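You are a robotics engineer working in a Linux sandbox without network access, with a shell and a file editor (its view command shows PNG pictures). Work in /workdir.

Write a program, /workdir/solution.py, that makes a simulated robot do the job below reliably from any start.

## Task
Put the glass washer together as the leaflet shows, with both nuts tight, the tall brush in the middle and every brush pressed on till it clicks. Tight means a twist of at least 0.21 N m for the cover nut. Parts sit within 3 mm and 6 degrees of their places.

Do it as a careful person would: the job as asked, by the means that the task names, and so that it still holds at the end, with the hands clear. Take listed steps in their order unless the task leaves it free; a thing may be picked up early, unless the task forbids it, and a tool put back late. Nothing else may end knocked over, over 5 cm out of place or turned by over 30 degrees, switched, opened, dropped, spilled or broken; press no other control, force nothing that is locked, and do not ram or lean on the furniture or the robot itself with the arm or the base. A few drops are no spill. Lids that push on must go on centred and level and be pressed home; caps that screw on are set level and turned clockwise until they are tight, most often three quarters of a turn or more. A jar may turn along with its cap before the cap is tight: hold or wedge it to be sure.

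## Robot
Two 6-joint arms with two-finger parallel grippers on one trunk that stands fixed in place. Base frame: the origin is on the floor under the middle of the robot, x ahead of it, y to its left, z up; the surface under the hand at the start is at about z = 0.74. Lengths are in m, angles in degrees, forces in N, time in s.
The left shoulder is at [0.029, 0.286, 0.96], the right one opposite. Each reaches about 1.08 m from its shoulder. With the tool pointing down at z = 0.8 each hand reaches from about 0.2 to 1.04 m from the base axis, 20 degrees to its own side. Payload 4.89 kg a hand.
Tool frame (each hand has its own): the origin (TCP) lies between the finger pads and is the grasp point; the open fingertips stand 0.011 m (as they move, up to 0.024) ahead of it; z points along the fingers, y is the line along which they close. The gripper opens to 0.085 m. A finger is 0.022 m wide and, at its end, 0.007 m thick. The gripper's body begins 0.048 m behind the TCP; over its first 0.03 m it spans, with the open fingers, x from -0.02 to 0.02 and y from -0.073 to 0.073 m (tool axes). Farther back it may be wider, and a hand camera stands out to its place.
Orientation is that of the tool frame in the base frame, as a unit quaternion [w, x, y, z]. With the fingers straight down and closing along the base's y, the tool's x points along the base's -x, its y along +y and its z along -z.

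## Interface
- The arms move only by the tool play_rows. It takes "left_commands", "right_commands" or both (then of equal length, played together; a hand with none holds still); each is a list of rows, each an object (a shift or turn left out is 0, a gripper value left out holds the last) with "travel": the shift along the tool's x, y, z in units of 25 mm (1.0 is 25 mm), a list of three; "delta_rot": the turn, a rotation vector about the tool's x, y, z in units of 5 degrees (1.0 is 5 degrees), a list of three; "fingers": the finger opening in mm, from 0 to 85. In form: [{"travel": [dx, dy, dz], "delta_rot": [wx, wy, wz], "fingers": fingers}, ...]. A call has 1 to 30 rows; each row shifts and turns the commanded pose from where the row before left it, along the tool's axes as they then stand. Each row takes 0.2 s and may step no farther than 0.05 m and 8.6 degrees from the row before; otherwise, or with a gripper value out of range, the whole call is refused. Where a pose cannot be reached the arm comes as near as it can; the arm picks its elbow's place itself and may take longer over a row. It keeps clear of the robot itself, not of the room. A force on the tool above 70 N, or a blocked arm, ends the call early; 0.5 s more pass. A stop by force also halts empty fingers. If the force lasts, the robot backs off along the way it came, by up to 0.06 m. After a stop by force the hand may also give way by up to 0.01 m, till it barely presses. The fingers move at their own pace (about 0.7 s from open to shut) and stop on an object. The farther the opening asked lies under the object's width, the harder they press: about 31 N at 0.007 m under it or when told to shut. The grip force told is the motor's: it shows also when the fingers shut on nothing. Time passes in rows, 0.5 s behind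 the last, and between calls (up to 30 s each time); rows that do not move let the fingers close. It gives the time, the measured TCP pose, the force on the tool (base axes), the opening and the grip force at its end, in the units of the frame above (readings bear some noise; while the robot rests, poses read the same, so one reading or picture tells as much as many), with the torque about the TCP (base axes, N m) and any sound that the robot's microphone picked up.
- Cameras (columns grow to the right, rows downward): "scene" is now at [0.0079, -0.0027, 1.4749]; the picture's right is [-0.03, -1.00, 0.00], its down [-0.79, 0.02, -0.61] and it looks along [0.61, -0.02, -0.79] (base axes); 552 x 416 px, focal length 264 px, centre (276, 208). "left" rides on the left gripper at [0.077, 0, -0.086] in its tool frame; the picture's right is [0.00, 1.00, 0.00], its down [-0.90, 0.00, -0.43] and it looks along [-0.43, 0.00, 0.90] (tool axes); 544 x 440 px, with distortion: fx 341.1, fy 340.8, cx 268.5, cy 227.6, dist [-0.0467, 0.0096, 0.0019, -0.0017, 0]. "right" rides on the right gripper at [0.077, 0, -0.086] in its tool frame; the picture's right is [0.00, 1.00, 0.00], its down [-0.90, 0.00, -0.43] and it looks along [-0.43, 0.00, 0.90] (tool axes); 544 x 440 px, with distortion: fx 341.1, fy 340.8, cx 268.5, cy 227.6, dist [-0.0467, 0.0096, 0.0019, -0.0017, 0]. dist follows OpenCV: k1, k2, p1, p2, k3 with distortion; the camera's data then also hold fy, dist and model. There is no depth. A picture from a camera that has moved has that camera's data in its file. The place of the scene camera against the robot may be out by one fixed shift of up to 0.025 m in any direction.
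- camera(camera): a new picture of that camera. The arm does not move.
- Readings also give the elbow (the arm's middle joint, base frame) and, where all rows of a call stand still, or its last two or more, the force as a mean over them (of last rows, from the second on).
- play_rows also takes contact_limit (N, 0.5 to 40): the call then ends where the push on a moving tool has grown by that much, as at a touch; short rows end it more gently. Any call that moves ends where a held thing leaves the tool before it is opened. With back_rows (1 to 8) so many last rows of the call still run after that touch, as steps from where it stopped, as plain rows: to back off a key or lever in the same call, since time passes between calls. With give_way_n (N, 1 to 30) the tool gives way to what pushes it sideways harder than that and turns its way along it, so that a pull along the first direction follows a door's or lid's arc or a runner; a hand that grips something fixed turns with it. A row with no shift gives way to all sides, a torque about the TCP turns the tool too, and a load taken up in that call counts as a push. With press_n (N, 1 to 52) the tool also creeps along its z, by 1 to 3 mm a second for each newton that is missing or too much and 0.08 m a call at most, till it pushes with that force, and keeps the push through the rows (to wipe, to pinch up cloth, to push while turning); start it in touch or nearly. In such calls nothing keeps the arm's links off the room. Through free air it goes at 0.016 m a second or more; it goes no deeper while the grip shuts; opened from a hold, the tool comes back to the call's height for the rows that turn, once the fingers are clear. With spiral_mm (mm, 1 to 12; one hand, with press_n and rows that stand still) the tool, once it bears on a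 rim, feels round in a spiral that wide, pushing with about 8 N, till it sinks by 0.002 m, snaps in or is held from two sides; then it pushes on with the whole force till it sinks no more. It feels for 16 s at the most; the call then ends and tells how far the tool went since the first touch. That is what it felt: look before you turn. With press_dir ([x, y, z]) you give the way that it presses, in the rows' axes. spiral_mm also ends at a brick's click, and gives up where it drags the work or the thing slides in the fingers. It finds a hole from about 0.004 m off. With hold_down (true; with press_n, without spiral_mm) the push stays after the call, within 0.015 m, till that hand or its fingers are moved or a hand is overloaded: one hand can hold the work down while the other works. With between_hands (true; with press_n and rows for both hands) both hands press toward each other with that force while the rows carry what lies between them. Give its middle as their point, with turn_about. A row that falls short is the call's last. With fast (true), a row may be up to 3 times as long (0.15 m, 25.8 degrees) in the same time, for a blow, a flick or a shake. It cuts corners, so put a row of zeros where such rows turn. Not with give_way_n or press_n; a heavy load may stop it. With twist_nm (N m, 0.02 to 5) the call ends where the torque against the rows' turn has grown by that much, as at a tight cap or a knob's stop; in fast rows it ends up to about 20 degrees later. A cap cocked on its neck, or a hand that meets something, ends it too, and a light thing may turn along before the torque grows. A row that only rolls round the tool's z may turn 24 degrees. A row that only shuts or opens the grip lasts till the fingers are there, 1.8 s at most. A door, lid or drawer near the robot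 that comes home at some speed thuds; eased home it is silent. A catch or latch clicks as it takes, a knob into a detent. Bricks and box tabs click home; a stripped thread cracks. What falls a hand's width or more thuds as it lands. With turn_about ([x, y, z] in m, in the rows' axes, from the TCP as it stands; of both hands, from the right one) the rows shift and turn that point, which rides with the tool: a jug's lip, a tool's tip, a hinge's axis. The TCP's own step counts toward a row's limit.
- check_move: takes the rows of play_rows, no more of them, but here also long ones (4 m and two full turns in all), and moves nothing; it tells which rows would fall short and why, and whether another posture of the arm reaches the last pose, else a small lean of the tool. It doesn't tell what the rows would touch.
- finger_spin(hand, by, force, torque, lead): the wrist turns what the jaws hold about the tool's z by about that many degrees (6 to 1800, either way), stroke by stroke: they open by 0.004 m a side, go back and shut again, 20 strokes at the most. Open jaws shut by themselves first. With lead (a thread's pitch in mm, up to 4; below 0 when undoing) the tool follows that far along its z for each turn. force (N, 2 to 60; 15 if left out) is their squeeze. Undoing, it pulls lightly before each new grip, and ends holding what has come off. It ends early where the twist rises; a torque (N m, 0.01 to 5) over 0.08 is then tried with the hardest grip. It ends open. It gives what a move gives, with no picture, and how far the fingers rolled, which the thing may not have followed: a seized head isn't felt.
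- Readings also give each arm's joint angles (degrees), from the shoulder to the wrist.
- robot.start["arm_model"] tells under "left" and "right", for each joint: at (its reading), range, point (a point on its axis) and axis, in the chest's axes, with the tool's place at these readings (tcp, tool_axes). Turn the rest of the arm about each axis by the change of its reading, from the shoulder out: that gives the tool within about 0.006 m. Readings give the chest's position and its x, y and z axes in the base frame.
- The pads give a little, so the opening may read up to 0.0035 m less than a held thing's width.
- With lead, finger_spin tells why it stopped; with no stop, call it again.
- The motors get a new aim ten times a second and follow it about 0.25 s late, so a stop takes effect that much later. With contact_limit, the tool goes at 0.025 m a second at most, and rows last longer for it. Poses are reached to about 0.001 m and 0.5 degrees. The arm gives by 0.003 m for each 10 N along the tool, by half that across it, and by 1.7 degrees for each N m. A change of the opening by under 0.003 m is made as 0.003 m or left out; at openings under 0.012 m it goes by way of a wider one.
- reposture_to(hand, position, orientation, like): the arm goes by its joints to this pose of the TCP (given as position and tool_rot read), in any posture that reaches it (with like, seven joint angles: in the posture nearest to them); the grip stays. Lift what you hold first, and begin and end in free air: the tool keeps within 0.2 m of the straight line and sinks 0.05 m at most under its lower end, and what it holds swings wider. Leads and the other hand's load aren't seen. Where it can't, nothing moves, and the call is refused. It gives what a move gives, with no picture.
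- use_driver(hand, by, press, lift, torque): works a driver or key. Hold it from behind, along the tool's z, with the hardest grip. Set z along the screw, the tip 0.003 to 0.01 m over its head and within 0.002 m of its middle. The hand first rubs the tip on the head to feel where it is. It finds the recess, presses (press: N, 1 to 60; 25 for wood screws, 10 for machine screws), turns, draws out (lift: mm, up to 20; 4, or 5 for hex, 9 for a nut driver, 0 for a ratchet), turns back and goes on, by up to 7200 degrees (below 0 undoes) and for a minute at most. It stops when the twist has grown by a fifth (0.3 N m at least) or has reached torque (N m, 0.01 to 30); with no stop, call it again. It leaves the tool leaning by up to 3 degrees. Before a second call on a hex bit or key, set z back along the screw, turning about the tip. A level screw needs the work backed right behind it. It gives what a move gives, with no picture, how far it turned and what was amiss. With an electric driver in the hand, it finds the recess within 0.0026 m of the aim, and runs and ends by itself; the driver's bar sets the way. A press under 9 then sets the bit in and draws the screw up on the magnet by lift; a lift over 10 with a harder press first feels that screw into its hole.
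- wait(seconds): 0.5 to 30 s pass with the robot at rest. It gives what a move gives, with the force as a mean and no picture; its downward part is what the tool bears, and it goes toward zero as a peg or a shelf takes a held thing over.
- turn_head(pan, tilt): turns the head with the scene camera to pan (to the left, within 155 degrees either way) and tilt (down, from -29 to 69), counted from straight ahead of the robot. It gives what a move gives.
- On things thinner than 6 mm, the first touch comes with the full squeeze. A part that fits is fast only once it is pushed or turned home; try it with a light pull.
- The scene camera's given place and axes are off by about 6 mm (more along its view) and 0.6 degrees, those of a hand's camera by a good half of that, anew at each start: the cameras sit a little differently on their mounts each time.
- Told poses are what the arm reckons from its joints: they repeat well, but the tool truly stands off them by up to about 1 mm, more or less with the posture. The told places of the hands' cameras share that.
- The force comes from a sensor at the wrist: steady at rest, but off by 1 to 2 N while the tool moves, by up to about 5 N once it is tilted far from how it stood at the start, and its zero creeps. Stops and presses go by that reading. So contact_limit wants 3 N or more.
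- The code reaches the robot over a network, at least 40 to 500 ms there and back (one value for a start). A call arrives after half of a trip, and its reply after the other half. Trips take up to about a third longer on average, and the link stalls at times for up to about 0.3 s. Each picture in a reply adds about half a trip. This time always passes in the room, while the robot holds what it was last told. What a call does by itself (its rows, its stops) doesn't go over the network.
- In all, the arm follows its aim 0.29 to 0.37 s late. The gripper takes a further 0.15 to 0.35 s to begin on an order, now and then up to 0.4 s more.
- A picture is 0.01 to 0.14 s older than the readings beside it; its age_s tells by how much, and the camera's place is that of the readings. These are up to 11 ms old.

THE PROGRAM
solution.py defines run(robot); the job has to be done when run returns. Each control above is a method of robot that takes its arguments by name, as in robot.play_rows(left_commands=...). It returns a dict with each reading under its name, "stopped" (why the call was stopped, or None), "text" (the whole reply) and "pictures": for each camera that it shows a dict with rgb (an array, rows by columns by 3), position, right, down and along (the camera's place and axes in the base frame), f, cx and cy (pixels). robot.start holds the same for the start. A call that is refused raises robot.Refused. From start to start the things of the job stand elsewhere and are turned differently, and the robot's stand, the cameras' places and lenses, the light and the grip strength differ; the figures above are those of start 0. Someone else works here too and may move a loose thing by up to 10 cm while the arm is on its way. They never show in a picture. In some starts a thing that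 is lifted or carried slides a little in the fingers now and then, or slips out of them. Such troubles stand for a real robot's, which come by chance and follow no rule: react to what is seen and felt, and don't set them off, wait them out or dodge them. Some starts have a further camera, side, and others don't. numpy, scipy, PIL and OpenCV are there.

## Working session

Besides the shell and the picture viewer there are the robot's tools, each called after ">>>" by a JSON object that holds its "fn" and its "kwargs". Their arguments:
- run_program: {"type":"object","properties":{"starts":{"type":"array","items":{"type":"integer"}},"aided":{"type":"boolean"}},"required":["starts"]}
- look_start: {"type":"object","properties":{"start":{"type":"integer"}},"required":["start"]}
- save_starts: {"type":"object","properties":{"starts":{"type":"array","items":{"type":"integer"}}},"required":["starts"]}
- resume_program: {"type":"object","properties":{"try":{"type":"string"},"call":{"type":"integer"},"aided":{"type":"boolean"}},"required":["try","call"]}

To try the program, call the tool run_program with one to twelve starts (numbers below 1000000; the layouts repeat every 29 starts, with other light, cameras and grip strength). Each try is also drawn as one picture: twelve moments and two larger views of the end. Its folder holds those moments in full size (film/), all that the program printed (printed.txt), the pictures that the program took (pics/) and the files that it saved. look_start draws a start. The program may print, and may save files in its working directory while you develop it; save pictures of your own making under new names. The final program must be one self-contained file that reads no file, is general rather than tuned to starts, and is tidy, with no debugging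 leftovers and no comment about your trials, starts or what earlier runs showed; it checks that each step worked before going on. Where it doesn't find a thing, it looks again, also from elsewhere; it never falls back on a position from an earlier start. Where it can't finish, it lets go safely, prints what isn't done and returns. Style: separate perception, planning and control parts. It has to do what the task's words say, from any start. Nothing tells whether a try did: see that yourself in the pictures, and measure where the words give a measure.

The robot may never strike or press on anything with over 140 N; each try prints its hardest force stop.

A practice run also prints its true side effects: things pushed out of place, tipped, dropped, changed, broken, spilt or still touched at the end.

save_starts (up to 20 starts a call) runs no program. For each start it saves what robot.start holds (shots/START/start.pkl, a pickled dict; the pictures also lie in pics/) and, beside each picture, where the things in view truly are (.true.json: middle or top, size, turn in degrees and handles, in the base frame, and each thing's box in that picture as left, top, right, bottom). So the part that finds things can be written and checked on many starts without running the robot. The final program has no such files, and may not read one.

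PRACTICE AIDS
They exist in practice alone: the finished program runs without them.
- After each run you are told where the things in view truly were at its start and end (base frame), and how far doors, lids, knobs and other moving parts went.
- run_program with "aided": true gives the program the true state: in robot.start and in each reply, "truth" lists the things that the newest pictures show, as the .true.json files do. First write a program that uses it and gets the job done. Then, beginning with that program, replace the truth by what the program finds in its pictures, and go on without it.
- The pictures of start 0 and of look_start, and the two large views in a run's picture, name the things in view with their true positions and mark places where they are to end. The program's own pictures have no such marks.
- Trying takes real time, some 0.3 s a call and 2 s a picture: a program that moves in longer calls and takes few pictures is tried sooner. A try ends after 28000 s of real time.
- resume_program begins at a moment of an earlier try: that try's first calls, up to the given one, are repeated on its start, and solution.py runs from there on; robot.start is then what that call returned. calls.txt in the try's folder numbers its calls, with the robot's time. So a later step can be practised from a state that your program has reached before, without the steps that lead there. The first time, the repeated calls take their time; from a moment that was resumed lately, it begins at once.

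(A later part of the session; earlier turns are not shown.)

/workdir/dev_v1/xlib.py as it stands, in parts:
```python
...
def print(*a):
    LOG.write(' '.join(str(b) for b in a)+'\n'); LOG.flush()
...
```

View /tmp/s.png

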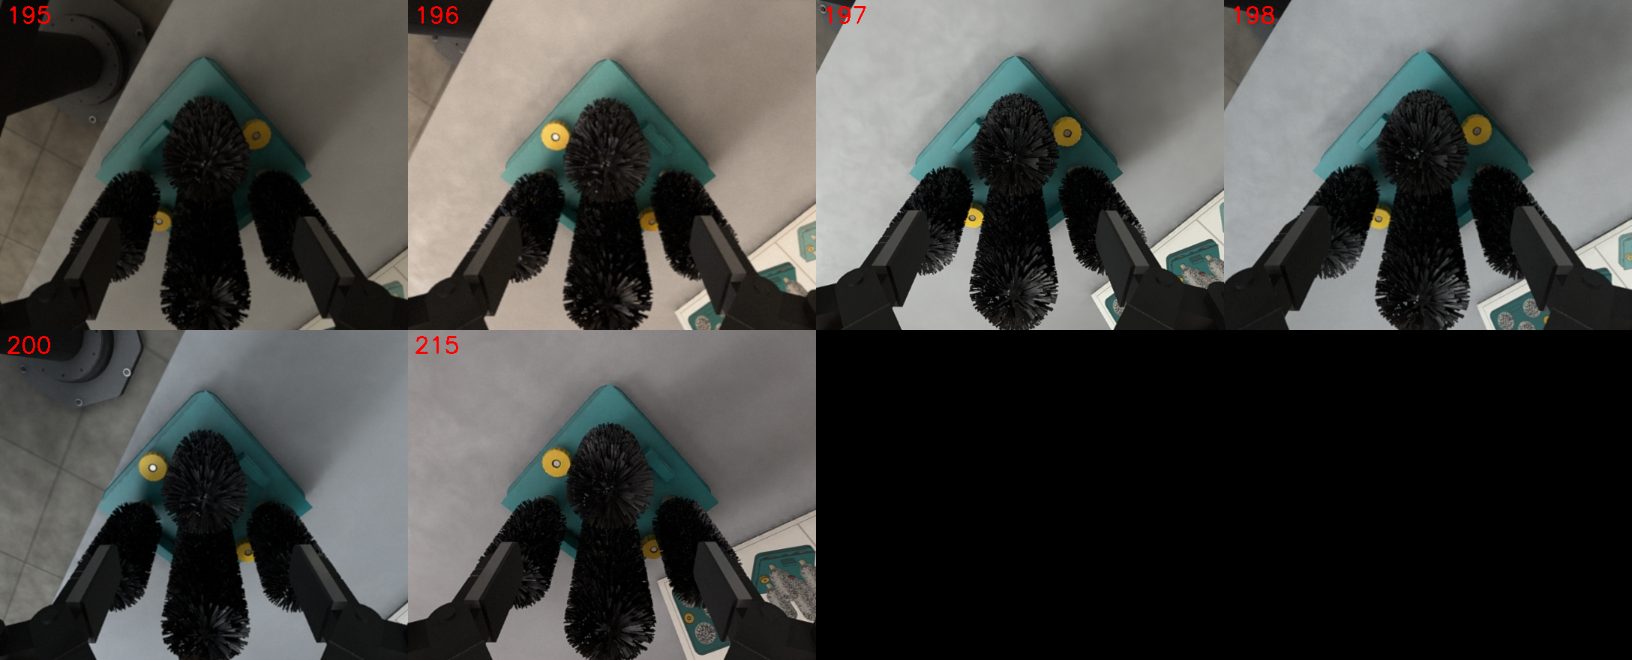

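```bash
cd /workdir && md5sum solution.py solution_v10_final.py.bak && python -c "import ast;ast.parse(open('solution.py').read());print('parses')" && wc -l solution.py && grep -nE "open\(|pickle|truth|imwrite|LOG|\.json" solution.py | head; grep -n "^def run" solution.py
```

```text
ed7eedbdd39bd93f76d4d98b76f92b3e  solution.py
ed7eedbdd39bd93f76d4d98b76f92b3e  solution_v10_final.py.bak
parses
1925 solution.py
1918:def run(robot):
```

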